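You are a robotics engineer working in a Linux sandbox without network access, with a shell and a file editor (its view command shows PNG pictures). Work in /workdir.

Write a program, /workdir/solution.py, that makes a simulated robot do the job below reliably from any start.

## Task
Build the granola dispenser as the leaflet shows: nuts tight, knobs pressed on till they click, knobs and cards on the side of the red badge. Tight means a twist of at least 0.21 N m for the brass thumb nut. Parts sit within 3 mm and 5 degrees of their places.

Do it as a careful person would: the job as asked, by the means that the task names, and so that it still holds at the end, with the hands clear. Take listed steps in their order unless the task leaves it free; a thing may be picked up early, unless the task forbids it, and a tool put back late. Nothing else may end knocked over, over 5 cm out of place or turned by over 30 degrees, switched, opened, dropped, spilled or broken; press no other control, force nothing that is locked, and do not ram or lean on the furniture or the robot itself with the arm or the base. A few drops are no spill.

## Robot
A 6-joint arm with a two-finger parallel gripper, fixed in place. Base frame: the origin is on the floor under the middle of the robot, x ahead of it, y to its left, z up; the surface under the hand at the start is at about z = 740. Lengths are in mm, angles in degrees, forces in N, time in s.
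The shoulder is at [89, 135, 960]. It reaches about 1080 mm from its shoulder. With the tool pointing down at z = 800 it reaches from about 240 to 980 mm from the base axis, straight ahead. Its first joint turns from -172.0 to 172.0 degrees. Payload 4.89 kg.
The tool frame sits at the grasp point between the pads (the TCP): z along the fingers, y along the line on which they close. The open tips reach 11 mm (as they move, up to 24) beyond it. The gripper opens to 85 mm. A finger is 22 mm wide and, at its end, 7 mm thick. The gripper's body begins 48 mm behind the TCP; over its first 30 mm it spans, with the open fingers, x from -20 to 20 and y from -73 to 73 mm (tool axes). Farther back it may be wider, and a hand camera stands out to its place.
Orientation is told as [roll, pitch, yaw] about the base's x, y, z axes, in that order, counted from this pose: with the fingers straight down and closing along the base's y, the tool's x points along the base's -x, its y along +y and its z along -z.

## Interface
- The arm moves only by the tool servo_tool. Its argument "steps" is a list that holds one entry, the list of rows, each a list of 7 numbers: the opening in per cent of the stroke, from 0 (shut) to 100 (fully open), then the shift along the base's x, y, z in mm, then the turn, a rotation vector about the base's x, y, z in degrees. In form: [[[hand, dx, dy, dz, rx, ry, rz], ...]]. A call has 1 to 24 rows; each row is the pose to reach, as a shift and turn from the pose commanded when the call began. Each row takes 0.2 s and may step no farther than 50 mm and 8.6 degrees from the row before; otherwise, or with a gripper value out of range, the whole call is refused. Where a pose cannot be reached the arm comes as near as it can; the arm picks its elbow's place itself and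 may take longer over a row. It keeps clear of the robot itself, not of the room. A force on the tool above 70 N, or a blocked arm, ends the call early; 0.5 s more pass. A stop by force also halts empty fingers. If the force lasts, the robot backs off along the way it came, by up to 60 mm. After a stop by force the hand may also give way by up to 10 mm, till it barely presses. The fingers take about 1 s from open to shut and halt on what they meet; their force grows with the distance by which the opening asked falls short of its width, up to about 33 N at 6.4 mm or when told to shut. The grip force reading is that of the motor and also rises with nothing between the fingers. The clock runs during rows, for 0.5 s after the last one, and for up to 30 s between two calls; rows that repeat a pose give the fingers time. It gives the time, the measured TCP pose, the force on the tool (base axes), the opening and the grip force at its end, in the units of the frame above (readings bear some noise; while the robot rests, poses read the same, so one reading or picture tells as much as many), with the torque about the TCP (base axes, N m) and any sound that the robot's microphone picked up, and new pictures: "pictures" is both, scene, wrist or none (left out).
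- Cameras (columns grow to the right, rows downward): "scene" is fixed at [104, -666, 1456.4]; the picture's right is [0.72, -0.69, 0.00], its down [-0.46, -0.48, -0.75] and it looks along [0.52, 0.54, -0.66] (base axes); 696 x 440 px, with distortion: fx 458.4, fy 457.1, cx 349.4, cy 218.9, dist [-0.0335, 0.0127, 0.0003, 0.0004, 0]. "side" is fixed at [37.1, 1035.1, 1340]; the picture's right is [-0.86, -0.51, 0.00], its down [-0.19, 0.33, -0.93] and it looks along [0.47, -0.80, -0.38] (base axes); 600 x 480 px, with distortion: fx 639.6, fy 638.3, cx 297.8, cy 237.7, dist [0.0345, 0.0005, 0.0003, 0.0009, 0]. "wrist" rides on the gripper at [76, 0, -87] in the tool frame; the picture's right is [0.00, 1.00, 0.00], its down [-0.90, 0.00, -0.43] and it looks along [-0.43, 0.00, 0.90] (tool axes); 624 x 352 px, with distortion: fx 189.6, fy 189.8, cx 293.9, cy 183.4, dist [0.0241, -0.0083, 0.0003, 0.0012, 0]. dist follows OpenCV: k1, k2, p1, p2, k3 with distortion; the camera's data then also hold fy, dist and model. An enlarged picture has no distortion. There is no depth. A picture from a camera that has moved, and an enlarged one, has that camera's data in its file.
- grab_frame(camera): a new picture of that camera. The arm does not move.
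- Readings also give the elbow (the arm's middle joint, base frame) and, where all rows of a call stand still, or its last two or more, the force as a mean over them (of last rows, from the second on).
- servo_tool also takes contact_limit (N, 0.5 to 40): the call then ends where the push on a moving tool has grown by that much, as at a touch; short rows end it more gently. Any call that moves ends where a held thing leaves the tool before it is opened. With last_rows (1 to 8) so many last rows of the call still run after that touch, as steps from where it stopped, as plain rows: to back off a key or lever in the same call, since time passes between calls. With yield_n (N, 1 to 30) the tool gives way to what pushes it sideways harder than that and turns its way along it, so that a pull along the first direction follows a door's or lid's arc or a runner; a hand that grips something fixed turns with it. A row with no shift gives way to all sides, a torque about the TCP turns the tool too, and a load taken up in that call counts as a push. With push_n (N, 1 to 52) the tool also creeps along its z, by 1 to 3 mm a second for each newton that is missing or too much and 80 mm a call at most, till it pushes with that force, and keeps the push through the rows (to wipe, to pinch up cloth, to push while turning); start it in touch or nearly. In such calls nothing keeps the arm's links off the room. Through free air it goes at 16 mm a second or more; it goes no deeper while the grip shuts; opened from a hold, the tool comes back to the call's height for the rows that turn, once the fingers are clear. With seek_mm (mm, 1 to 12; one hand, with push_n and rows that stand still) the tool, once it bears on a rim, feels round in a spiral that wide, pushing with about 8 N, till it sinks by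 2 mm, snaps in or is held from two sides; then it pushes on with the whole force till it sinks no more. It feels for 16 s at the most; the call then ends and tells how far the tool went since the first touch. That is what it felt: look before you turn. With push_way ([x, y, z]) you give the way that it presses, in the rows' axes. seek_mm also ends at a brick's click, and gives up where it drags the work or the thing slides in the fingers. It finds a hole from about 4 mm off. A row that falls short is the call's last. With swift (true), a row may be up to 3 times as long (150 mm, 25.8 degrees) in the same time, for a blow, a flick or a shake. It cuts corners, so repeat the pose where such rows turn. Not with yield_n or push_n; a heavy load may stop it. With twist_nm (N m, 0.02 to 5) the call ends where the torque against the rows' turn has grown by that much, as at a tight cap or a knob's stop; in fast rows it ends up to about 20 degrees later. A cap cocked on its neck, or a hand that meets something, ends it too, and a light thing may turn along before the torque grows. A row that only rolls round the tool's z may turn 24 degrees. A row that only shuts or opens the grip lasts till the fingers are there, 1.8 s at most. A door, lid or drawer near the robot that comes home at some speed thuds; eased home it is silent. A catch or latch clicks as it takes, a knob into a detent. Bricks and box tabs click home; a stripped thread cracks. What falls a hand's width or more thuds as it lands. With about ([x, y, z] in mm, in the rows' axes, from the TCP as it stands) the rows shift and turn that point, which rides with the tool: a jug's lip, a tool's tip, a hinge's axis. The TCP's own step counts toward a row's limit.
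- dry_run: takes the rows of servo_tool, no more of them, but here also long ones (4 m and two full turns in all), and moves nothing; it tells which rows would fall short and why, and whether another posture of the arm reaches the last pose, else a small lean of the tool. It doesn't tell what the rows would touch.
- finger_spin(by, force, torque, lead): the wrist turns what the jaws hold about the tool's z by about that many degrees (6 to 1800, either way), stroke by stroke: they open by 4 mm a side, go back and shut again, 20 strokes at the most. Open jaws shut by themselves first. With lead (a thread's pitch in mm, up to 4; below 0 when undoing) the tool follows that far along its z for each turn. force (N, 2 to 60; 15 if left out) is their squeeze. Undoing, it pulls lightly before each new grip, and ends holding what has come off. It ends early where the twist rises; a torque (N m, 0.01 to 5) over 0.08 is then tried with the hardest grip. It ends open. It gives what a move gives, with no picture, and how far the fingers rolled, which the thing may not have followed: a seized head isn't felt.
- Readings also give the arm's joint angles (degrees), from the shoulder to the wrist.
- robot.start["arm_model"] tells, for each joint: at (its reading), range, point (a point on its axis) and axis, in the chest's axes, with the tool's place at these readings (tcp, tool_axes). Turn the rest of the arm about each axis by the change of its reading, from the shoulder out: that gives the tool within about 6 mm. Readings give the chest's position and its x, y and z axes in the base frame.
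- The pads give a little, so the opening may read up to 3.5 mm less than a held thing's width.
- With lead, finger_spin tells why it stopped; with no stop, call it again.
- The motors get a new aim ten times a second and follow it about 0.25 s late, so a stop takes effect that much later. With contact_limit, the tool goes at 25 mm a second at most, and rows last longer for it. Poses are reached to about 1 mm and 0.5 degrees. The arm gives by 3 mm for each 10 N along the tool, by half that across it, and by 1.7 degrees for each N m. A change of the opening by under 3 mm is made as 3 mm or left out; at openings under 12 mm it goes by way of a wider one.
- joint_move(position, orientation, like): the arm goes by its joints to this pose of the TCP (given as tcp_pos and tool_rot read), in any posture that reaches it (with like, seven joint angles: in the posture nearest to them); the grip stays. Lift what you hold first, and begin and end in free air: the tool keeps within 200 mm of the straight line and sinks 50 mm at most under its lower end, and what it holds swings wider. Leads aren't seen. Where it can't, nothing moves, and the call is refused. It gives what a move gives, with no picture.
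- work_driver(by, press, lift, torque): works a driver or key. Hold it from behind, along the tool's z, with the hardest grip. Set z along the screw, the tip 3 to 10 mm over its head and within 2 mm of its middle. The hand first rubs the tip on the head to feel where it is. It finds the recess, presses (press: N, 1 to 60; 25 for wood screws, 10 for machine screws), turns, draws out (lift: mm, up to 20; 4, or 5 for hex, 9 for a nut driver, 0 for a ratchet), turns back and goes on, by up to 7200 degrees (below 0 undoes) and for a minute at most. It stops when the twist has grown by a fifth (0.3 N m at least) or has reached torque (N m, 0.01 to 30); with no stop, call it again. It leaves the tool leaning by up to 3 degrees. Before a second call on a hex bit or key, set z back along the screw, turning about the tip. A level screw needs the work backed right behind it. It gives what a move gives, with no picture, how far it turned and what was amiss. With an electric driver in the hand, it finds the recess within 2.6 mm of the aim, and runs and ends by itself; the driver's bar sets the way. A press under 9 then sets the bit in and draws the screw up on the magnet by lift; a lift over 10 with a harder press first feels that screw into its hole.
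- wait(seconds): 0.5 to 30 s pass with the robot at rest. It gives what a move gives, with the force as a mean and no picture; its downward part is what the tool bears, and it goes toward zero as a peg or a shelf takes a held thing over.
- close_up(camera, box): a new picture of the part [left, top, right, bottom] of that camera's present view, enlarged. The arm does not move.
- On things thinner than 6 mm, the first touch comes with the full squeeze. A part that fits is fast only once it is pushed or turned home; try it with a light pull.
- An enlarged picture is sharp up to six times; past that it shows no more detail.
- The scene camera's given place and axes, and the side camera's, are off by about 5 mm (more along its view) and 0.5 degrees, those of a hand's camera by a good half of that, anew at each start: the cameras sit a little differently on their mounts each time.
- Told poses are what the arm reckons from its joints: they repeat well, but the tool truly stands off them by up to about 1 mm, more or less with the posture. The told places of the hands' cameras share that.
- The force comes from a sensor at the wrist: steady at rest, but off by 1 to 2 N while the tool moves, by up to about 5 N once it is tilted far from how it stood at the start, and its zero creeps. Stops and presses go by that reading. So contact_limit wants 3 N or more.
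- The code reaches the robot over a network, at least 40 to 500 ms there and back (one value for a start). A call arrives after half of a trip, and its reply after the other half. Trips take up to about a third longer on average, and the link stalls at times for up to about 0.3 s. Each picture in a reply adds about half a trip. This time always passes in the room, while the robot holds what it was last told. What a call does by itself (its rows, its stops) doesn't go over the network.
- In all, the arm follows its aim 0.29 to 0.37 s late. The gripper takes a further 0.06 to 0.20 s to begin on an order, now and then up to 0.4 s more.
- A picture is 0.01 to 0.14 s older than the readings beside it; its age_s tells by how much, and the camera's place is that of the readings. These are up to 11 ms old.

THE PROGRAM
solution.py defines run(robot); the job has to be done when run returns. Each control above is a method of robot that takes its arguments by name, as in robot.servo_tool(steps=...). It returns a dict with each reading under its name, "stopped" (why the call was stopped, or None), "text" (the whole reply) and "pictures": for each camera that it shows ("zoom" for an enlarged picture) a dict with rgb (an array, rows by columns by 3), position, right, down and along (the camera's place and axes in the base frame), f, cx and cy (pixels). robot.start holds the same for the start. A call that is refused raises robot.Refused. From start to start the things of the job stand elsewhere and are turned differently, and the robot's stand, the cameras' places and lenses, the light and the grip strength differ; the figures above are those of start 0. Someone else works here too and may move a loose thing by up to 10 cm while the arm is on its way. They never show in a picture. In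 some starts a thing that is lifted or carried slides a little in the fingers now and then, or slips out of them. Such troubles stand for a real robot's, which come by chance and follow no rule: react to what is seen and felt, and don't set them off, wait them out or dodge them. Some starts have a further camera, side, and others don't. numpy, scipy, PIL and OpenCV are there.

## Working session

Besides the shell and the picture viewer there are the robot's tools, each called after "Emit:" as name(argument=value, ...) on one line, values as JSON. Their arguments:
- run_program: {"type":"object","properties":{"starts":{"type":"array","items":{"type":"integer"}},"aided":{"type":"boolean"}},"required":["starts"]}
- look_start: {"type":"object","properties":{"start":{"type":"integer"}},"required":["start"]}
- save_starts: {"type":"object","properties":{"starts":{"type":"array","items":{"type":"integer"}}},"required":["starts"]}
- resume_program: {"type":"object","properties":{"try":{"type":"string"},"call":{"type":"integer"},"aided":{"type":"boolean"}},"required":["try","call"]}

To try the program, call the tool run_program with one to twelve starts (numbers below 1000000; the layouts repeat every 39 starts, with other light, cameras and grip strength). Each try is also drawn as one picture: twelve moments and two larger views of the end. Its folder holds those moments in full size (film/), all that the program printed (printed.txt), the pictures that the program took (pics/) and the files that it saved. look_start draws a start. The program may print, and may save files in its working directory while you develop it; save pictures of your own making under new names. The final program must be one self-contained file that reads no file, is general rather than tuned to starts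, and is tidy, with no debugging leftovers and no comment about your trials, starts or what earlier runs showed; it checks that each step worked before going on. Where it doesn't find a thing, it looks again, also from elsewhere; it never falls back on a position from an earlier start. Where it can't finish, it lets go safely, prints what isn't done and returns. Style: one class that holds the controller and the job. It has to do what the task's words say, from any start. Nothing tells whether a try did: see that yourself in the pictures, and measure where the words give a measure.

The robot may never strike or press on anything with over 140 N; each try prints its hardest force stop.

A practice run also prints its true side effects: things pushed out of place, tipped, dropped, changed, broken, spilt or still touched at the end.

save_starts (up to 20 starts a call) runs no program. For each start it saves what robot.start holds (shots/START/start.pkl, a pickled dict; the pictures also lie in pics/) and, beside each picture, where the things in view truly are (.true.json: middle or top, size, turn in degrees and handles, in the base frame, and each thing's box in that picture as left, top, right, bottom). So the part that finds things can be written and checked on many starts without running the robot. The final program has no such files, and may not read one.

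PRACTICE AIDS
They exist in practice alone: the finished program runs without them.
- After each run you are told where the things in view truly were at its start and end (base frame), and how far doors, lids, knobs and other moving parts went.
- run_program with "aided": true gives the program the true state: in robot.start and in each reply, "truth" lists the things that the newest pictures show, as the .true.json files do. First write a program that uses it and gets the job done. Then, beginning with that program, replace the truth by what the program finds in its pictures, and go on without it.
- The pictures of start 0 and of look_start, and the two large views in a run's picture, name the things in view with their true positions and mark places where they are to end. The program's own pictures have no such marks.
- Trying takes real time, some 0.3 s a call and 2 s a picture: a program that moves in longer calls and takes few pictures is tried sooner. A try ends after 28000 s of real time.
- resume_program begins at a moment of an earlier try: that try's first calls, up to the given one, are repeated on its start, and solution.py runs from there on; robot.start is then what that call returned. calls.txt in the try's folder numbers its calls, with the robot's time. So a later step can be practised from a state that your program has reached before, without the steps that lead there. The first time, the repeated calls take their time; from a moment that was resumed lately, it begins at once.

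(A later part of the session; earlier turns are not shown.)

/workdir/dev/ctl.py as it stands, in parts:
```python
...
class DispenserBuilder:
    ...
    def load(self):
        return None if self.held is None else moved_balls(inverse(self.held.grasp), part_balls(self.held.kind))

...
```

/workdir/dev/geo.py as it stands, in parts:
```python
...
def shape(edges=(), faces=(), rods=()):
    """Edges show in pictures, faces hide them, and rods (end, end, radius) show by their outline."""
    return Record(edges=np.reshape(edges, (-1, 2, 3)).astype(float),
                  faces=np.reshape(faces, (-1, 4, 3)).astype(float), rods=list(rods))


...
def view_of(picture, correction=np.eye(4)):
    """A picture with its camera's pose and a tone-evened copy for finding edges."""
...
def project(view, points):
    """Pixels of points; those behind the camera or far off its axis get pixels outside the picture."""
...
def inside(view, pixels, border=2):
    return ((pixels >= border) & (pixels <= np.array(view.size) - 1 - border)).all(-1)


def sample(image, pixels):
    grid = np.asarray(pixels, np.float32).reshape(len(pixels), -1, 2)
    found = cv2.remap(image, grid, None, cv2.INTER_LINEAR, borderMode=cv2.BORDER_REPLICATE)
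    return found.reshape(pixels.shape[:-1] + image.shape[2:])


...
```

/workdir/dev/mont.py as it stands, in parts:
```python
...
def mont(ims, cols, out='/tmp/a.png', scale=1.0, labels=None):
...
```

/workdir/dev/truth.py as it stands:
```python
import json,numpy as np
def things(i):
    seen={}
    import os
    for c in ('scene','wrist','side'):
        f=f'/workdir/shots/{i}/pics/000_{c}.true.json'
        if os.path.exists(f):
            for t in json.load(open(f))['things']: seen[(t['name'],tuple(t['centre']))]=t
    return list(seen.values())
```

Emit:
run_program(starts=[0,1,2,3,4,5,6,7,8,9,11,17])

```text
start 0: the program ran to its end; ended at 53 s after 36 calls; force stops 0; side effects: none; picture: runs/012_start0/film.png
truly, at the start (base frame, mm): crumb catcher middle [520.0, -50.0, 748.0], turned -90.0 degrees; wooden bridge middle [608.0, -49.0, 745.0], turned -91.0 degrees; dispenser chute middle [696.0, 134.0, 758.0], turned -77.0 degrees; wheel housing middle [660.0, 225.0, 770.0], turned -88.0 degrees; hopper seal middle [686.0, 373.0, 747.0], turned 106.0 degrees; clear hopper middle [804.0, 166.0, 792.0], turned -88.0 degrees; hopper lid middle [818.0, 301.0, 754.0], turned -91.0 degrees; paddle wheel middle [546.0, 141.0, 759.0], turned -79.0 degrees; orange granola card middle [601.0, -365.0, 771.0], turned -87.0 degrees; dispenser chute middle [666.0, -236.0, 758.0], turned -126.0 degrees; wheel housing middle [936.0, -423.0, 770.0], turned -177.0 degrees; hopper seal middle [532.0, -344.0, 747.0], turned 78.0 degrees; clear hopper middle [798.0, -277.0, 792.0], turned -58.0 degrees; hopper lid middle [745.0, -430.0, 754.0], turned -98.0 degrees; paddle wheel middle [537.0, -230.0, 759.0], turned -98.0 degrees; teal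 muesli card middle [645.0, -363.0, 771.0], turned -87.0 degrees
truly, at the end (base frame, mm): crumb catcher middle [520.0, -50.0, 748.0], turned -90.0 degrees; wooden bridge middle [608.0, -49.0, 745.0], turned -91.0 degrees; dispenser chute middle [696.0, 134.0, 758.0], turned -77.0 degrees; wheel housing middle [660.0, 225.0, 770.0], turned -88.0 degrees; hopper seal middle [686.0, 373.0, 747.0], turned 106.0 degrees; clear hopper middle [804.0, 166.0, 792.0], turned -88.0 degrees; hopper lid middle [818.0, 301.0, 754.0], turned -91.0 degrees; paddle wheel middle [546.0, 141.0, 759.0], turned -79.0 degrees; orange granola card middle [601.0, -365.0, 771.0], turned -87.0 degrees; dispenser chute middle [666.0, -236.0, 758.0], turned -126.0 degrees; wheel housing middle [936.0, -423.0, 770.0], turned -177.0 degrees; hopper seal middle [532.0, -344.0, 747.0], turned 78.0 degrees; clear hopper middle [798.0, -277.0, 792.0], turned -58.0 degrees; hopper lid middle [745.0, -430.0, 754.0], turned -98.0 degrees; paddle wheel middle [537.0, -230.0, 759.0], turned -98.0 degrees; teal muesli card middle [645.0, -363.0, 771.0], turned -87.0 degrees
500 -450 0 [ 568. -451. 1097.]
500 -150 0 [ 568. -150. 1097.]
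500 150 0 [ 568.  150. 1096.]
500 450 0 [ 568.  449. 1097.]
660 600 12 [ 673.  545. 1108.]
660 300 0 [ 728.  300. 1096.]
660 0 0 [ 7.280e+02 -1.000e+00  1.096e+03]
660 -300 0 [ 728. -301. 1096.]
660 -600 12 [ 673. -546. 1108.]
820 -450 16 [ 797. -396. 1117.]
820 -150 8 [ 838. -140. 1107.]
820 150 8 [ 838.  140. 1107.]
820 450 16 [ 797.  396. 1117.]
980 600 32 [ 846.  469. 1141.]
980 300 24 [ 888.  247. 1131.]
980 0 20 [ 9.120e+02 -1.000e+00  1.125e+03]
980 -300 24 [ 888. -249. 1131.]
980 -600 32 [ 846. -470. 1140.]

start 1: the program ran to its end; ended at 51 s after 36 calls; force stops 0; side effects: none; picture: runs/012_start1/film.png
truly, at the start (base frame, mm): crumb catcher middle [567.0, -67.0, 748.0], turned 91.0 degrees; wooden bridge middle [657.0, -114.0, 745.0], turned -93.0 degrees; dispenser chute middle [711.0, 108.0, 758.0], turned -88.0 degrees; wheel housing middle [742.0, 303.0, 770.0], turned -180.0 degrees; hopper seal middle [632.0, 302.0, 747.0], turned -82.0 degrees; clear hopper middle [826.0, 140.0, 792.0], turned -88.0 degrees; hopper lid middle [856.0, 269.0, 754.0], turned -20.0 degrees; paddle wheel middle [575.0, 89.0, 759.0], turned -89.0 degrees; orange granola card middle [591.0, -481.0, 771.0], turned -89.0 degrees; dispenser chute middle [997.0, -371.0, 758.0], turned 151.0 degrees; wheel housing middle [662.0, -389.0, 770.0], turned -98.0 degrees; hopper seal middle [721.0, -557.0, 747.0], turned -58.0 degrees; clear hopper middle [954.0, -173.0, 792.0], turned -159.0 degrees; hopper lid middle [864.0, -565.0, 754.0], turned -20.0 degrees; paddle wheel middle [646.0, -305.0, 759.0], turned -96.0 degrees; teal muesli card middle [635.0, -480.0, 771.0], turned -89.0 degrees
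truly, at the end (base frame, mm): crumb catcher middle [567.0, -67.0, 748.0], turned 91.0 degrees; wooden bridge middle [657.0, -114.0, 745.0], turned -93.0 degrees; dispenser chute middle [711.0, 108.0, 758.0], turned -88.0 degrees; wheel housing middle [742.0, 303.0, 770.0], turned -180.0 degrees; hopper seal middle [632.0, 302.0, 747.0], turned -82.0 degrees; clear hopper middle [826.0, 140.0, 792.0], turned -88.0 degrees; hopper lid middle [856.0, 269.0, 754.0], turned -20.0 degrees; paddle wheel middle [575.0, 89.0, 759.0], turned -89.0 degrees; orange granola card middle [591.0, -481.0, 771.0], turned -89.0 degrees; dispenser chute middle [997.0, -371.0, 758.0], turned 151.0 degrees; wheel housing middle [662.0, -389.0, 770.0], turned -98.0 degrees; hopper seal middle [721.0, -557.0, 747.0], turned -58.0 degrees; clear hopper middle [954.0, -173.0, 792.0], turned -159.0 degrees; hopper lid middle [864.0, -565.0, 754.0], turned -20.0 degrees; paddle wheel middle [646.0, -305.0, 759.0], turned -96.0 degrees; teal muesli card middle [635.0, -480.0, 771.0], turned -89.0 degrees
500 -450 0 [ 569. -451. 1096.]
500 -150 0 [ 569. -151. 1096.]
500 150 0 [ 569.  149. 1096.]
500 450 0 [ 569.  450. 1096.]
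660 600 12 [ 674.  545. 1108.]
660 300 0 [ 729.  299. 1096.]
660 0 0 [ 7.290e+02 -1.000e+00  1.096e+03]
660 -300 0 [ 729. -301. 1096.]
660 -600 12 [ 674. -546. 1108.]
820 -450 16 [ 799. -397. 1116.]
820 -150 8 [ 839. -141. 1107.]
820 150 8 [ 839.  140. 1106.]
820 450 16 [ 798.  395. 1116.]
980 600 32 [ 848.  469. 1141.]
980 300 24 [ 889.  247. 1131.]
980 0 20 [ 9.130e+02 -1.000e+00  1.125e+03]
980 -300 24 [ 889. -249. 1130.]
980 -600 32 [ 847. -470. 1141.]

start 2: the program ran to its end; ended at 63 s after 36 calls; force stops 0; side effects: none; picture: runs/012_start2/film.png
truly, at the start (base frame, mm): crumb catcher middle [571.0, -143.0, 748.0], turned 88.0 degrees; wooden bridge middle [663.0, -124.0, 745.0], turned -87.0 degrees; dispenser chute middle [732.0, 137.0, 758.0], turned -109.0 degrees; wheel housing middle [685.0, 231.0, 770.0], turned -71.0 degrees; hopper seal middle [668.0, 322.0, 747.0], turned -153.0 degrees; clear hopper middle [863.0, 159.0, 792.0], turned -18.0 degrees; hopper lid middle [855.0, 315.0, 754.0], turned -42.0 degrees; paddle wheel middle [579.0, 68.0, 759.0], turned -110.0 degrees; orange granola card middle [544.0, -453.0, 771.0], turned -74.0 degrees; dispenser chute middle [959.0, -133.0, 758.0], turned -138.0 degrees; wheel housing middle [697.0, -315.0, 770.0], turned -68.0 degrees; hopper seal middle [709.0, -545.0, 747.0], turned -116.0 degrees; clear hopper middle [822.0, -315.0, 792.0], turned -90.0 degrees; hopper lid middle [1002.0, -398.0, 754.0], turned -1.0 degrees; paddle wheel middle [585.0, -305.0, 759.0], turned -83.0 degrees; teal muesli card middle [586.0, -441.0, 771.0], turned -74.0 degrees
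truly, at the end (base frame, mm): crumb catcher middle [571.0, -143.0, 748.0], turned 88.0 degrees; wooden bridge middle [663.0, -124.0, 745.0], turned -87.0 degrees; dispenser chute middle [732.0, 137.0, 758.0], turned -109.0 degrees; wheel housing middle [685.0, 231.0, 770.0], turned -71.0 degrees; hopper seal middle [668.0, 322.0, 747.0], turned -153.0 degrees; clear hopper middle [863.0, 159.0, 792.0], turned -18.0 degrees; hopper lid middle [855.0, 315.0, 754.0], turned -42.0 degrees; paddle wheel middle [579.0, 68.0, 759.0], turned -110.0 degrees; orange granola card middle [544.0, -453.0, 771.0], turned -74.0 degrees; dispenser chute middle [959.0, -133.0, 758.0], turned -138.0 degrees; wheel housing middle [697.0, -315.0, 770.0], turned -68.0 degrees; hopper seal middle [709.0, -545.0, 747.0], turned -116.0 degrees; clear hopper middle [822.0, -315.0, 792.0], turned -90.0 degrees; hopper lid middle [1002.0, -398.0, 754.0], turned -1.0 degrees; paddle wheel middle [585.0, -305.0, 759.0], turned -83.0 degrees; teal muesli card middle [586.0, -441.0, 771.0], turned -74.0 degrees
500 -450 0 [ 568. -450. 1097.]
500 -150 0 [ 568. -150. 1097.]
500 150 0 [ 568.  150. 1097.]
500 450 0 [ 568.  449. 1097.]
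660 600 12 [ 673.  545. 1108.]
660 300 0 [ 728.  299. 1097.]
660 0 0 [ 7.280e+02 -1.000e+00  1.097e+03]
660 -300 0 [ 728. -301. 1097.]
660 -600 12 [ 673. -546. 1109.]
820 -450 16 [ 797. -396. 1117.]
820 -150 8 [ 838. -141. 1107.]
820 150 8 [ 838.  140. 1107.]
820 450 16 [ 797.  396. 1117.]
980 600 32 [ 846.  468. 1141.]
980 300 24 [ 888.  247. 1131.]
980 0 20 [ 9.120e+02 -1.000e+00  1.126e+03]
980 -300 24 [ 888. -249. 1131.]
980 -600 32 [ 846. -469. 1141.]

start 3: the program ran to its end; ended at 55 s after 36 calls; force stops 0; side effects: none; picture: runs/012_start3/film.png
truly, at the start (base frame, mm): crumb catcher middle [621.0, -51.0, 748.0], turned -91.0 degrees; wooden bridge middle [721.0, -38.0, 745.0], turned -95.0 degrees; dispenser chute middle [736.0, 184.0, 758.0], turned -61.0 degrees; wheel housing middle [787.0, 279.0, 770.0], turned 179.0 degrees; hopper seal middle [761.0, 368.0, 747.0], turned -128.0 degrees; clear hopper middle [863.0, 158.0, 792.0], turned -94.0 degrees; hopper lid middle [890.0, 306.0, 754.0], turned -74.0 degrees; paddle wheel middle [620.0, 153.0, 759.0], turned -69.0 degrees; orange granola card middle [610.0, -440.0, 771.0], turned -125.0 degrees; dispenser chute middle [980.0, -152.0, 758.0], turned -8.0 degrees; wheel housing middle [768.0, -492.0, 770.0], turned -87.0 degrees; hopper seal middle [817.0, -248.0, 747.0], turned -40.0 degrees; clear hopper middle [782.0, -366.0, 792.0], turned -11.0 degrees; hopper lid middle [969.0, -375.0, 754.0], turned 59.0 degrees; paddle wheel middle [634.0, -213.0, 759.0], turned -88.0 degrees; teal muesli card middle [646.0, -465.0, 771.0], turned -125.0 degrees
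truly, at the end (base frame, mm): crumb catcher middle [621.0, -51.0, 748.0], turned -91.0 degrees; wooden bridge middle [721.0, -38.0, 745.0], turned -95.0 degrees; dispenser chute middle [736.0, 184.0, 758.0], turned -61.0 degrees; wheel housing middle [787.0, 279.0, 770.0], turned 179.0 degrees; hopper seal middle [761.0, 368.0, 747.0], turned -128.0 degrees; clear hopper middle [863.0, 158.0, 792.0], turned -94.0 degrees; hopper lid middle [890.0, 306.0, 754.0], turned -74.0 degrees; paddle wheel middle [620.0, 153.0, 759.0], turned -69.0 degrees; orange granola card middle [610.0, -440.0, 771.0], turned -125.0 degrees; dispenser chute middle [980.0, -152.0, 758.0], turned -8.0 degrees; wheel housing middle [768.0, -492.0, 770.0], turned -87.0 degrees; hopper seal middle [817.0, -248.0, 747.0], turned -40.0 degrees; clear hopper middle [782.0, -366.0, 792.0], turned -11.0 degrees; hopper lid middle [969.0, -375.0, 754.0], turned 59.0 degrees; paddle wheel middle [634.0, -213.0, 759.0], turned -88.0 degrees; teal muesli card middle [646.0, -465.0, 771.0], turned -125.0 degrees
500 -450 0 [ 569. -450. 1096.]
500 -150 0 [ 570. -150. 1097.]
500 150 0 [ 569.  151. 1096.]
500 450 0 [ 569.  451. 1096.]
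660 600 12 [ 674.  546. 1108.]
660 300 0 [ 729.  300. 1097.]
660 0 0 [ 729.   -0. 1097.]
660 -300 0 [ 729. -299. 1096.]
660 -600 12 [ 674. -545. 1109.]
820 -450 16 [ 799. -396. 1116.]
820 -150 8 [ 840. -139. 1107.]
820 150 8 [ 839.  141. 1107.]
820 450 16 [ 799.  396. 1117.]
980 600 32 [ 848.  469. 1141.]
980 300 24 [ 890.  248. 1132.]
980 0 20 [ 914.    0. 1126.]
980 -300 24 [ 890. -248. 1132.]
980 -600 32 [ 848. -468. 1141.]

start 4: the program ran to its end; ended at 60 s after 36 calls; force stops 0; side effects: none; picture: runs/012_start4/film.png
truly, at the start (base frame, mm): crumb catcher middle [630.0, -185.0, 748.0], turned -91.0 degrees; wooden bridge middle [721.0, -155.0, 745.0], turned -91.0 degrees; dispenser chute middle [723.0, 23.0, 758.0], turned -103.0 degrees; wheel housing middle [614.0, 172.0, 770.0], turned 100.0 degrees; hopper seal middle [708.0, 258.0, 747.0], turned -150.0 degrees; clear hopper middle [886.0, 44.0, 792.0], turned -92.0 degrees; hopper lid middle [899.0, 203.0, 754.0], turned -103.0 degrees; paddle wheel middle [622.0, 46.0, 759.0], turned -80.0 degrees; orange granola card middle [633.0, -528.0, 771.0], turned -91.0 degrees; dispenser chute middle [640.0, -438.0, 758.0], turned -177.0 degrees; wheel housing middle [1002.0, -224.0, 770.0], turned 127.0 degrees; hopper seal middle [749.0, -695.0, 747.0], turned -85.0 degrees; clear hopper middle [866.0, -393.0, 792.0], turned -108.0 degrees; hopper lid middle [841.0, -570.0, 754.0], turned 88.0 degrees; paddle wheel middle [648.0, -344.0, 759.0], turned -103.0 degrees; teal muesli card middle [677.0, -529.0, 771.0], turned -91.0 degrees
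truly, at the end (base frame, mm): crumb catcher middle [630.0, -185.0, 748.0], turned -91.0 degrees; wooden bridge middle [721.0, -155.0, 745.0], turned -91.0 degrees; dispenser chute middle [723.0, 23.0, 758.0], turned -103.0 degrees; wheel housing middle [614.0, 172.0, 770.0], turned 100.0 degrees; hopper seal middle [708.0, 258.0, 747.0], turned -150.0 degrees; clear hopper middle [886.0, 44.0, 792.0], turned -92.0 degrees; hopper lid middle [899.0, 203.0, 754.0], turned -103.0 degrees; paddle wheel middle [622.0, 46.0, 759.0], turned -80.0 degrees; orange granola card middle [633.0, -528.0, 771.0], turned -91.0 degrees; dispenser chute middle [640.0, -438.0, 758.0], turned -177.0 degrees; wheel housing middle [1002.0, -224.0, 770.0], turned 127.0 degrees; hopper seal middle [749.0, -695.0, 747.0], turned -85.0 degrees; clear hopper middle [866.0, -393.0, 792.0], turned -108.0 degrees; hopper lid middle [841.0, -570.0, 754.0], turned 88.0 degrees; paddle wheel middle [648.0, -344.0, 759.0], turned -103.0 degrees; teal muesli card middle [677.0, -529.0, 771.0], turned -91.0 degrees
500 -450 0 [ 568. -451. 1096.]
500 -150 0 [ 568. -151. 1096.]
500 150 0 [ 568.  150. 1096.]
500 450 0 [ 568.  449. 1096.]
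660 600 12 [ 673.  545. 1109.]
660 300 0 [ 728.  299. 1096.]
660 0 0 [ 728.   -0. 1097.]
660 -300 0 [ 728. -300. 1096.]
660 -600 12 [ 673. -546. 1108.]
820 -450 16 [ 797. -397. 1116.]
820 -150 8 [ 838. -140. 1106.]
820 150 8 [ 838.  140. 1107.]
820 450 16 [ 797.  396. 1116.]
980 600 32 [ 846.  468. 1141.]
980 300 24 [ 888.  247. 1131.]
980 0 20 [ 9.120e+02 -1.000e+00  1.125e+03]
980 -300 24 [ 888. -249. 1131.]
980 -600 32 [ 846. -469. 1141.]

start 5: the program ran to its end; ended at 56 s after 36 calls; force stops 0; side effects: none; picture: runs/012_start5/film.png
truly, at the start (base frame, mm): crumb catcher middle [561.0, 45.0, 748.0], turned -79.0 degrees; wooden bridge middle [668.0, -17.0, 745.0], turned -92.0 degrees; dispenser chute middle [655.0, 271.0, 758.0], turned -172.0 degrees; wheel housing middle [747.0, 255.0, 770.0], turned 19.0 degrees; hopper seal middle [547.0, 286.0, 747.0], turned -87.0 degrees; clear hopper middle [861.0, 243.0, 792.0], turned 83.0 degrees; hopper lid middle [846.0, 369.0, 754.0], turned 80.0 degrees; paddle wheel middle [599.0, 190.0, 759.0], turned -90.0 degrees; orange granola card middle [582.0, -332.0, 771.0], turned -57.0 degrees; dispenser chute middle [798.0, -300.0, 758.0], turned -27.0 degrees; wheel housing middle [955.0, -43.0, 770.0], turned 39.0 degrees; hopper seal middle [713.0, -195.0, 747.0], turned 83.0 degrees; clear hopper middle [964.0, -230.0, 792.0], turned 161.0 degrees; hopper lid middle [906.0, -383.0, 754.0], turned -174.0 degrees; paddle wheel middle [567.0, -178.0, 759.0], turned -90.0 degrees; teal muesli card middle [619.0, -308.0, 771.0], turned -57.0 degrees
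truly, at the end (base frame, mm): crumb catcher middle [561.0, 45.0, 748.0], turned -79.0 degrees; wooden bridge middle [668.0, -17.0, 745.0], turned -92.0 degrees; dispenser chute middle [655.0, 271.0, 758.0], turned -172.0 degrees; wheel housing middle [747.0, 255.0, 770.0], turned 19.0 degrees; hopper seal middle [547.0, 286.0, 747.0], turned -87.0 degrees; clear hopper middle [861.0, 243.0, 792.0], turned 83.0 degrees; hopper lid middle [846.0, 369.0, 754.0], turned 80.0 degrees; paddle wheel middle [599.0, 190.0, 759.0], turned -90.0 degrees; orange granola card middle [582.0, -332.0, 771.0], turned -57.0 degrees; dispenser chute middle [798.0, -300.0, 758.0], turned -27.0 degrees; wheel housing middle [955.0, -43.0, 770.0], turned 39.0 degrees; hopper seal middle [713.0, -195.0, 747.0], turned 83.0 degrees; clear hopper middle [964.0, -230.0, 792.0], turned 161.0 degrees; hopper lid middle [906.0, -383.0, 754.0], turned -174.0 degrees; paddle wheel middle [567.0, -178.0, 759.0], turned -90.0 degrees; teal muesli card middle [619.0, -308.0, 771.0], turned -57.0 degrees
500 -450 0 [ 568. -450. 1096.]
500 -150 0 [ 567. -149. 1096.]
500 150 0 [ 568.  151. 1096.]
500 450 0 [ 567.  451. 1097.]
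660 600 12 [ 673.  546. 1108.]
660 300 0 [ 728.  300. 1097.]
660 0 0 [7.280e+02 1.000e+00 1.097e+03]
660 -300 0 [ 728. -300. 1096.]
660 -600 12 [ 673. -545. 1108.]
820 -450 16 [ 797. -396. 1116.]
820 -150 8 [ 838. -139. 1107.]
820 150 8 [ 838.  141. 1106.]
820 450 16 [ 797.  397. 1116.]
980 600 32 [ 846.  469. 1141.]
980 300 24 [ 888.  248. 1131.]
980 0 20 [ 911.    0. 1126.]
980 -300 24 [ 889. -248. 1131.]
980 -600 32 [ 847. -468. 1140.]

start 6: the program ran to its end; ended at 52 s after 37 calls; force stops 0; side effects: none; picture: runs/012_start6/film.png
truly, at the start (base frame, mm): crumb catcher middle [562.0, -71.0, 748.0], turned -91.0 degrees; wooden bridge middle [658.0, -29.0, 745.0], turned -94.0 degrees; dispenser chute middle [916.0, -121.0, 758.0], turned -109.0 degrees; wheel housing middle [704.0, 169.0, 770.0], turned -69.0 degrees; hopper seal middle [587.0, 302.0, 747.0], turned -173.0 degrees; clear hopper middle [812.0, 188.0, 792.0], turned 86.0 degrees; hopper lid middle [836.0, 358.0, 754.0], turned 21.0 degrees; paddle wheel middle [597.0, 145.0, 759.0], turned -98.0 degrees; orange granola card middle [592.0, -426.0, 771.0], turned -54.0 degrees; dispenser chute middle [764.0, -254.0, 758.0], turned 13.0 degrees; wheel housing middle [588.0, -542.0, 770.0], turned 63.0 degrees; hopper seal middle [717.0, -514.0, 747.0], turned 69.0 degrees; clear hopper middle [885.0, -276.0, 792.0], turned -95.0 degrees; hopper lid middle [902.0, -481.0, 754.0], turned -56.0 degrees; paddle wheel middle [610.0, -232.0, 759.0], turned -102.0 degrees; teal muesli card middle [628.0, -400.0, 771.0], turned -54.0 degrees
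truly, at the end (base frame, mm): crumb catcher middle [562.0, -71.0, 748.0], turned -91.0 degrees; wooden bridge middle [658.0, -29.0, 745.0], turned -94.0 degrees; dispenser chute middle [916.0, -121.0, 758.0], turned -109.0 degrees; wheel housing middle [704.0, 169.0, 770.0], turned -69.0 degrees; hopper seal middle [587.0, 302.0, 747.0], turned -173.0 degrees; clear hopper middle [812.0, 188.0, 792.0], turned 86.0 degrees; hopper lid middle [836.0, 358.0, 754.0], turned 21.0 degrees; paddle wheel middle [597.0, 145.0, 759.0], turned -98.0 degrees; orange granola card middle [592.0, -426.0, 771.0], turned -54.0 degrees; dispenser chute middle [764.0, -254.0, 758.0], turned 13.0 degrees; wheel housing middle [588.0, -542.0, 770.0], turned 63.0 degrees; hopper seal middle [717.0, -514.0, 747.0], turned 69.0 degrees; clear hopper middle [885.0, -276.0, 792.0], turned -95.0 degrees; hopper lid middle [902.0, -481.0, 754.0], turned -56.0 degrees; paddle wheel middle [610.0, -232.0, 759.0], turned -102.0 degrees; teal muesli card middle [628.0, -400.0, 771.0], turned -54.0 degrees
500 -450 0 [ 568. -449. 1096.]
500 -150 0 [ 568. -149. 1097.]
500 150 0 [ 568.  151. 1097.]
500 450 0 [ 567.  451. 1097.]
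660 600 12 [ 673.  546. 1109.]
660 300 0 [ 728.  300. 1096.]
660 0 0 [7.280e+02 1.000e+00 1.097e+03]
660 -300 0 [ 728. -299. 1097.]
660 -600 12 [ 673. -545. 1108.]
820 -450 16 [ 797. -395. 1116.]
820 -150 8 [ 838. -139. 1106.]
820 150 8 [ 838.  141. 1106.]
820 450 16 [ 797.  397. 1116.]
980 600 32 [ 846.  470. 1141.]
980 300 24 [ 888.  249. 1131.]
980 0 20 [9.120e+02 1.000e+00 1.125e+03]
980 -300 24 [ 888. -247. 1131.]
980 -600 32 [ 846. -468. 1141.]

start 7: the program ran to its end; ended at 67 s after 36 calls; force stops 0; side effects: none; picture: runs/012_start7/film.png
truly, at the start (base frame, mm): crumb catcher middle [567.0, -22.0, 748.0], turned -88.0 degrees; wooden bridge middle [665.0, -51.0, 745.0], turned -90.0 degrees; dispenser chute middle [732.0, 137.0, 758.0], turned -86.0 degrees; wheel housing middle [670.0, 253.0, 770.0], turned 92.0 degrees; hopper seal middle [644.0, 361.0, 747.0], turned -77.0 degrees; clear hopper middle [844.0, 174.0, 792.0], turned 19.0 degrees; hopper lid middle [824.0, 347.0, 754.0], turned -164.0 degrees; paddle wheel middle [568.0, 142.0, 759.0], turned -69.0 degrees; orange granola card middle [546.0, -405.0, 771.0], turned -109.0 degrees; dispenser chute middle [708.0, -237.0, 758.0], turned -105.0 degrees; wheel housing middle [1034.0, -311.0, 770.0], turned 174.0 degrees; hopper seal middle [571.0, -533.0, 747.0], turned 6.0 degrees; clear hopper middle [824.0, -279.0, 792.0], turned -91.0 degrees; hopper lid middle [770.0, -426.0, 754.0], turned -46.0 degrees; paddle wheel middle [602.0, -232.0, 759.0], turned -97.0 degrees; teal muesli card middle [588.0, -419.0, 771.0], turned -109.0 degrees
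truly, at the end (base frame, mm): crumb catcher middle [567.0, -22.0, 748.0], turned -88.0 degrees; wooden bridge middle [665.0, -51.0, 745.0], turned -90.0 degrees; dispenser chute middle [732.0, 137.0, 758.0], turned -86.0 degrees; wheel housing middle [670.0, 253.0, 770.0], turned 92.0 degrees; hopper seal middle [644.0, 361.0, 747.0], turned -77.0 degrees; clear hopper middle [844.0, 174.0, 792.0], turned 19.0 degrees; hopper lid middle [824.0, 347.0, 754.0], turned -164.0 degrees; paddle wheel middle [568.0, 142.0, 759.0], turned -69.0 degrees; orange granola card middle [546.0, -405.0, 771.0], turned -109.0 degrees; dispenser chute middle [708.0, -237.0, 758.0], turned -105.0 degrees; wheel housing middle [1034.0, -311.0, 770.0], turned 174.0 degrees; hopper seal middle [571.0, -533.0, 747.0], turned 6.0 degrees; clear hopper middle [824.0, -279.0, 792.0], turned -91.0 degrees; hopper lid middle [770.0, -426.0, 754.0], turned -46.0 degrees; paddle wheel middle [602.0, -232.0, 759.0], turned -97.0 degrees; teal muesli card middle [588.0, -419.0, 771.0], turned -109.0 degrees
500 -450 0 [ 568. -450. 1097.]
500 -150 0 [ 567. -150. 1097.]
500 150 0 [ 568.  151. 1097.]
500 450 0 [ 568.  450. 1097.]
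660 600 12 [ 672.  546. 1108.]
660 300 0 [ 727.  301. 1096.]
660 0 0 [7.280e+02 1.000e+00 1.097e+03]
660 -300 0 [ 727. -300. 1097.]
660 -600 12 [ 673. -544. 1109.]
820 -450 16 [ 796. -395. 1117.]
820 -150 8 [ 838. -140. 1107.]
820 150 8 [ 838.  141. 1107.]
820 450 16 [ 797.  397. 1117.]
980 600 32 [ 846.  469. 1141.]
980 300 24 [ 888.  248. 1131.]
980 0 20 [ 912.    0. 1126.]
980 -300 24 [ 888. -248. 1131.]
980 -600 32 [ 846. -469. 1141.]

start 8: the program ran to its end; ended at 68 s after 36 calls; force stops 0; side effects: none; picture: runs/012_start8/film.png
truly, at the start (base frame, mm): crumb catcher middle [556.0, -145.0, 748.0], turned -87.0 degrees; wooden bridge middle [668.0, -102.0, 745.0], turned -83.0 degrees; dispenser chute middle [729.0, 84.0, 758.0], turned -98.0 degrees; wheel housing middle [672.0, 198.0, 770.0], turned 2.0 degrees; hopper seal middle [689.0, 306.0, 747.0], turned 83.0 degrees; clear hopper middle [840.0, 147.0, 792.0], turned -71.0 degrees; hopper lid middle [812.0, 276.0, 754.0], turned -98.0 degrees; paddle wheel middle [607.0, 119.0, 759.0], turned -82.0 degrees; orange granola card middle [633.0, -502.0, 771.0], turned -52.0 degrees; dispenser chute middle [942.0, -164.0, 758.0], turned 91.0 degrees; wheel housing middle [753.0, -354.0, 770.0], turned -90.0 degrees; hopper seal middle [613.0, -609.0, 747.0], turned -103.0 degrees; clear hopper middle [902.0, -341.0, 792.0], turned -28.0 degrees; hopper lid middle [913.0, -510.0, 754.0], turned -53.0 degrees; paddle wheel middle [625.0, -310.0, 759.0], turned -94.0 degrees; teal muesli card middle [668.0, -475.0, 771.0], turned -52.0 degrees
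truly, at the end (base frame, mm): crumb catcher middle [556.0, -145.0, 748.0], turned -87.0 degrees; wooden bridge middle [668.0, -102.0, 745.0], turned -83.0 degrees; dispenser chute middle [729.0, 84.0, 758.0], turned -98.0 degrees; wheel housing middle [672.0, 198.0, 770.0], turned 2.0 degrees; hopper seal middle [689.0, 306.0, 747.0], turned 83.0 degrees; clear hopper middle [840.0, 147.0, 792.0], turned -71.0 degrees; hopper lid middle [812.0, 276.0, 754.0], turned -98.0 degrees; paddle wheel middle [607.0, 119.0, 759.0], turned -82.0 degrees; orange granola card middle [633.0, -502.0, 771.0], turned -52.0 degrees; dispenser chute middle [942.0, -164.0, 758.0], turned 91.0 degrees; wheel housing middle [753.0, -354.0, 770.0], turned -90.0 degrees; hopper seal middle [613.0, -609.0, 747.0], turned -103.0 degrees; clear hopper middle [902.0, -341.0, 792.0], turned -28.0 degrees; hopper lid middle [913.0, -510.0, 754.0], turned -53.0 degrees; paddle wheel middle [625.0, -310.0, 759.0], turned -94.0 degrees; teal muesli card middle [668.0, -475.0, 771.0], turned -52.0 degrees
500 -450 0 [ 568. -451. 1096.]
500 -150 0 [ 568. -151. 1096.]
500 150 0 [ 568.  150. 1096.]
500 450 0 [ 568.  450. 1097.]
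660 600 12 [ 674.  545. 1109.]
660 300 0 [ 728.  299. 1097.]
660 0 0 [ 7.280e+02 -1.000e+00  1.097e+03]
660 -300 0 [ 728. -301. 1097.]
660 -600 12 [ 673. -546. 1109.]
820 -450 16 [ 798. -397. 1116.]
820 -150 8 [ 838. -140. 1107.]
820 150 8 [ 838.  140. 1107.]
820 450 16 [ 797.  396. 1117.]
980 600 32 [ 847.  468. 1141.]
980 300 24 [ 888.  247. 1131.]
980 0 20 [ 9.120e+02 -1.000e+00  1.126e+03]
980 -300 24 [ 889. -249. 1131.]
980 -600 32 [ 846. -469. 1141.]

start 9: the program ran to its end; ended at 63 s after 36 calls; force stops 0; side effects: none; picture: runs/012_start9/film.png
truly, at the start (base frame, mm): crumb catcher middle [598.0, -2.0, 748.0], turned -89.0 degrees; wooden bridge middle [711.0, -1.0, 745.0], turned -90.0 degrees; dispenser chute middle [743.0, 188.0, 758.0], turned 9.0 degrees; wheel housing middle [756.0, 309.0, 770.0], turned -91.0 degrees; hopper seal middle [679.0, 374.0, 747.0], turned -91.0 degrees; clear hopper middle [897.0, 240.0, 792.0], turned 35.0 degrees; hopper lid middle [880.0, 412.0, 754.0], turned 27.0 degrees; paddle wheel middle [644.0, 189.0, 759.0], turned -89.0 degrees; orange granola card middle [678.0, -297.0, 771.0], turned -95.0 degrees; dispenser chute middle [742.0, -528.0, 758.0], turned 168.0 degrees; wheel housing middle [747.0, -202.0, 770.0], turned -108.0 degrees; hopper seal middle [825.0, -317.0, 747.0], turned -91.0 degrees; clear hopper middle [875.0, -200.0, 792.0], turned -85.0 degrees; hopper lid middle [855.0, -416.0, 754.0], turned -82.0 degrees; paddle wheel middle [644.0, -212.0, 759.0], turned -75.0 degrees; teal muesli card middle [722.0, -301.0, 771.0], turned -95.0 degrees
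truly, at the end (base frame, mm): crumb catcher middle [598.0, -2.0, 748.0], turned -89.0 degrees; wooden bridge middle [711.0, -1.0, 745.0], turned -90.0 degrees; dispenser chute middle [743.0, 188.0, 758.0], turned 9.0 degrees; wheel housing middle [756.0, 309.0, 770.0], turned -91.0 degrees; hopper seal middle [679.0, 374.0, 747.0], turned -91.0 degrees; clear hopper middle [897.0, 240.0, 792.0], turned 35.0 degrees; hopper lid middle [880.0, 412.0, 754.0], turned 27.0 degrees; paddle wheel middle [644.0, 189.0, 759.0], turned -89.0 degrees; orange granola card middle [678.0, -297.0, 771.0], turned -95.0 degrees; dispenser chute middle [742.0, -528.0, 758.0], turned 168.0 degrees; wheel housing middle [747.0, -202.0, 770.0], turned -108.0 degrees; hopper seal middle [825.0, -317.0, 747.0], turned -91.0 degrees; clear hopper middle [875.0, -200.0, 792.0], turned -85.0 degrees; hopper lid middle [855.0, -416.0, 754.0], turned -82.0 degrees; paddle wheel middle [644.0, -212.0, 759.0], turned -75.0 degrees; teal muesli card middle [722.0, -301.0, 771.0], turned -95.0 degrees
500 -450 0 [ 567. -450. 1097.]
500 -150 0 [ 568. -150. 1097.]
500 150 0 [ 568.  150. 1096.]
500 450 0 [ 568.  450. 1096.]
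660 600 12 [ 672.  546. 1108.]
660 300 0 [ 728.  300. 1097.]
660 0 0 [ 728.    0. 1096.]
660 -300 0 [ 727. -300. 1097.]
660 -600 12 [ 672. -545. 1108.]
820 -450 16 [ 797. -397. 1116.]
820 -150 8 [ 837. -140. 1107.]
820 150 8 [ 838.  140. 1107.]
820 450 16 [ 797.  396. 1116.]
980 600 32 [ 846.  469. 1141.]
980 300 24 [ 888.  247. 1131.]
980 0 20 [ 912.   -0. 1125.]
980 -300 24 [ 888. -248. 1130.]
980 -600 32 [ 846. -469. 1141.]

start 11: the program ran to its end; ended at 51 s after 36 calls; force stops 0; side effects: none; picture: runs/012_start11/film.png
truly, at the start (base frame, mm): crumb catcher middle [904.0, -37.0, 748.0], turned 89.0 degrees; wooden bridge middle [785.0, -58.0, 745.0], turned 86.0 degrees; dispenser chute middle [692.0, -268.0, 758.0], turned 15.0 degrees; wheel housing middle [782.0, -366.0, 770.0], turned -5.0 degrees; hopper seal middle [750.0, -465.0, 747.0], turned 132.0 degrees; clear hopper middle [593.0, -268.0, 792.0], turned 179.0 degrees; hopper lid middle [627.0, -411.0, 754.0], turned 88.0 degrees; paddle wheel middle [818.0, -248.0, 759.0], turned 85.0 degrees; orange granola card middle [874.0, 340.0, 771.0], turned 75.0 degrees; dispenser chute middle [643.0, 169.0, 758.0], turned 98.0 degrees; wheel housing middle [702.0, 275.0, 770.0], turned 90.0 degrees; hopper seal middle [693.0, 397.0, 747.0], turned 93.0 degrees; clear hopper middle [520.0, 188.0, 792.0], turned -34.0 degrees; hopper lid middle [577.0, 367.0, 754.0], turned -5.0 degrees; paddle wheel middle [814.0, 185.0, 759.0], turned 87.0 degrees; teal muesli card middle [832.0, 351.0, 771.0], turned 75.0 degrees
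truly, at the end (base frame, mm): crumb catcher middle [904.0, -37.0, 748.0], turned 89.0 degrees; wooden bridge middle [785.0, -58.0, 745.0], turned 86.0 degrees; dispenser chute middle [692.0, -268.0, 758.0], turned 15.0 degrees; wheel housing middle [782.0, -366.0, 770.0], turned -5.0 degrees; hopper seal middle [750.0, -465.0, 747.0], turned 132.0 degrees; clear hopper middle [593.0, -268.0, 792.0], turned 179.0 degrees; hopper lid middle [627.0, -411.0, 754.0], turned 88.0 degrees; paddle wheel middle [818.0, -248.0, 759.0], turned 85.0 degrees; orange granola card middle [874.0, 340.0, 771.0], turned 75.0 degrees; dispenser chute middle [643.0, 169.0, 758.0], turned 98.0 degrees; wheel housing middle [702.0, 275.0, 770.0], turned 90.0 degrees; hopper seal middle [693.0, 397.0, 747.0], turned 93.0 degrees; clear hopper middle [520.0, 188.0, 792.0], turned -34.0 degrees; hopper lid middle [577.0, 367.0, 754.0], turned -5.0 degrees; paddle wheel middle [814.0, 185.0, 759.0], turned 87.0 degrees; teal muesli card middle [832.0, 351.0, 771.0], turned 75.0 degrees
500 -450 0 [ 568. -450. 1096.]
500 -150 0 [ 568. -150. 1096.]
500 150 0 [ 568.  149. 1096.]
500 450 0 [ 568.  449. 1096.]
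660 600 12 [ 673.  545. 1108.]
660 300 0 [ 728.  299. 1097.]
660 0 0 [ 728.   -0. 1096.]
660 -300 0 [ 728. -301. 1096.]
660 -600 12 [ 674. -546. 1108.]
820 -450 16 [ 798. -397. 1116.]
820 -150 8 [ 838. -141. 1107.]
820 150 8 [ 838.  140. 1107.]
820 450 16 [ 797.  396. 1116.]
980 600 32 [ 847.  469. 1141.]
980 300 24 [ 889.  247. 1131.]
980 0 20 [ 9.120e+02 -1.000e+00  1.125e+03]
980 -300 24 [ 888. -248. 1131.]
980 -600 32 [ 847. -469. 1141.]

start 17: the program ran to its end; ended at 50 s after 36 calls; force stops 0; side effects: none; picture: runs/012_start17/film.png
truly, at the start (base frame, mm): crumb catcher middle [839.0, -73.0, 748.0], turned 95.0 degrees; wooden bridge middle [730.0, -109.0, 745.0], turned 89.0 degrees; dispenser chute middle [570.0, -427.0, 758.0], turned -78.0 degrees; wheel housing middle [723.0, -366.0, 770.0], turned -94.0 degrees; hopper seal middle [478.0, -535.0, 747.0], turned -94.0 degrees; clear hopper middle [547.0, -311.0, 792.0], turned 70.0 degrees; hopper lid middle [701.0, -464.0, 754.0], turned -172.0 degrees; paddle wheel middle [832.0, -292.0, 759.0], turned 76.0 degrees; orange granola card middle [838.0, 302.0, 771.0], turned 76.0 degrees; dispenser chute middle [711.0, 89.0, 758.0], turned 84.0 degrees; wheel housing middle [651.0, 212.0, 770.0], turned -41.0 degrees; hopper seal middle [712.0, 388.0, 747.0], turned -74.0 degrees; clear hopper middle [527.0, 114.0, 792.0], turned 96.0 degrees; hopper lid middle [458.0, 258.0, 754.0], turned -78.0 degrees; paddle wheel middle [811.0, 104.0, 759.0], turned 91.0 degrees; teal muesli card middle [795.0, 313.0, 771.0], turned 76.0 degrees
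truly, at the end (base frame, mm): crumb catcher middle [839.0, -73.0, 748.0], turned 95.0 degrees; wooden bridge middle [730.0, -109.0, 745.0], turned 89.0 degrees; dispenser chute middle [570.0, -427.0, 758.0], turned -78.0 degrees; wheel housing middle [723.0, -366.0, 770.0], turned -94.0 degrees; hopper seal middle [478.0, -535.0, 747.0], turned -94.0 degrees; clear hopper middle [547.0, -311.0, 792.0], turned 70.0 degrees; hopper lid middle [701.0, -464.0, 754.0], turned -172.0 degrees; paddle wheel middle [832.0, -292.0, 759.0], turned 76.0 degrees; orange granola card middle [838.0, 302.0, 771.0], turned 76.0 degrees; dispenser chute middle [711.0, 89.0, 758.0], turned 84.0 degrees; wheel housing middle [651.0, 212.0, 770.0], turned -41.0 degrees; hopper seal middle [712.0, 388.0, 747.0], turned -74.0 degrees; clear hopper middle [527.0, 114.0, 792.0], turned 96.0 degrees; hopper lid middle [458.0, 258.0, 754.0], turned -78.0 degrees; paddle wheel middle [811.0, 104.0, 759.0], turned 91.0 degrees; teal muesli card middle [795.0, 313.0, 771.0], turned 76.0 degrees
500 -450 0 [ 569. -451. 1096.]
500 -150 0 [ 569. -150. 1097.]
500 150 0 [ 569.  150. 1097.]
500 450 0 [ 569.  450. 1097.]
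660 600 12 [ 674.  545. 1109.]
660 300 0 [ 729.  299. 1097.]
660 0 0 [ 7.290e+02 -1.000e+00  1.097e+03]
660 -300 0 [ 729. -300. 1097.]
660 -600 12 [ 674. -546. 1109.]
820 -450 16 [ 798. -396. 1116.]
820 -150 8 [ 839. -140. 1107.]
820 150 8 [ 839.  140. 1107.]
820 450 16 [ 798.  396. 1117.]
980 600 32 [ 848.  468. 1142.]
980 300 24 [ 889.  247. 1131.]
980 0 20 [ 9.130e+02 -1.000e+00  1.126e+03]
980 -300 24 [ 889. -248. 1131.]
980 -600 32 [ 848. -469. 1141.]
```

```bash
cd /workdir/dev; cat > sv.py <<'E'
import pickle
from body import *
from truth import things as truth
def survey(s):
    st,ps=pickle.load(open(f'/workdir/runs/012_start{s}/survey.pkl','rb'))
    return st,[view_of(p) for p in ps]
STARTS=[0,1,2,3,4,5,6,7,8,9,11,17]
E
python3 - <<'E'
from sv import *; from mont import mont
st,vs=survey(0)
print(vs[0].size)
mont([v.rgb for v in vs],4,scale=0.62)
E
```

```text
(624, 350)
```

View /tmp/a.png

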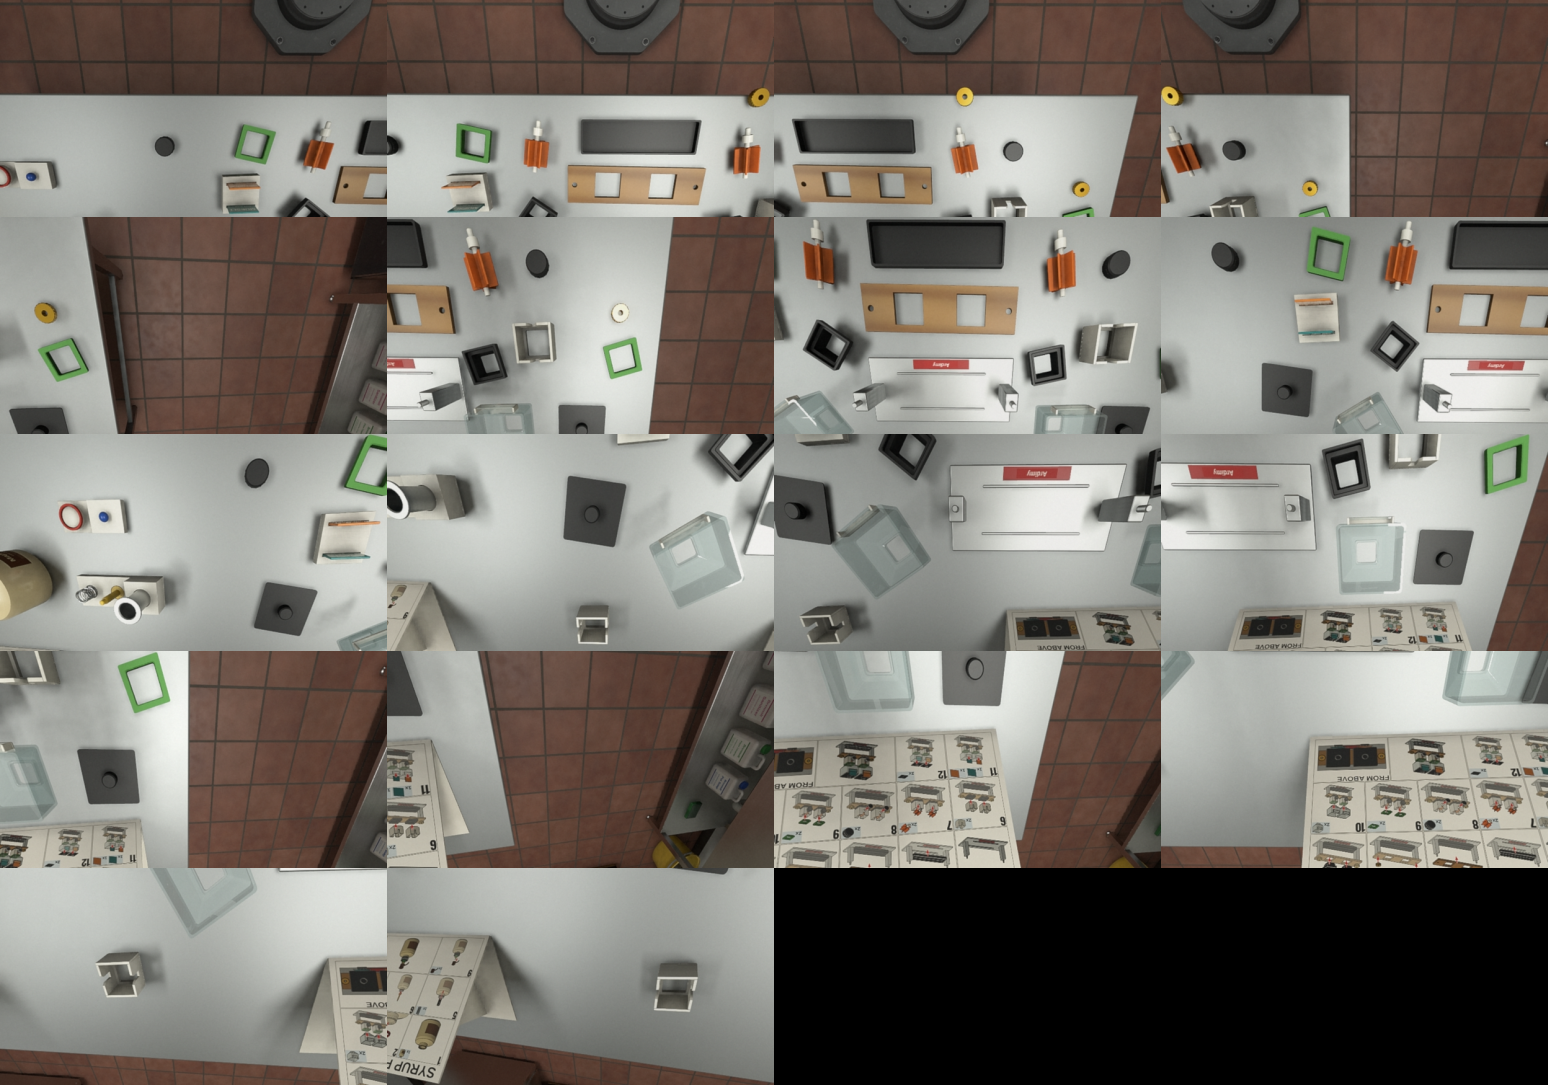

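```bash
cd /workdir/dev; python3 - <<'E'
from sv import *; from mont import mont
def mosaic(vs,z=750,res=2.6):
    xs=np.arange(1200,380,-res); ys=np.arange(950,-1050,-res)
    P=np.stack([*np.meshgrid(xs,ys,indexing='ij'),np.full((len(xs),len(ys)),z)],-1)
    out=np.zeros(P.shape,np.uint8); best=np.full(P.shape[:2],1e9)
    for v in vs:
        uv=project(v,P); d=np.linalg.norm(P[...,:2]-v.T[:2,3],axis=-1); ok=inside(v,uv)&(d<best)
        out[ok]=sample(v.rgb,uv)[ok]; best[ok]=d[ok]
    return out
mont([mosaic(survey(s)[1]) for s in STARTS[1:9]],2,labels=STARTS[1:9])
mont([mosaic(survey(s)[1]) for s in STARTS[9:]],2,labels=STARTS[9:],out='/tmp/b.png')
E
```

```text
(no output)
```

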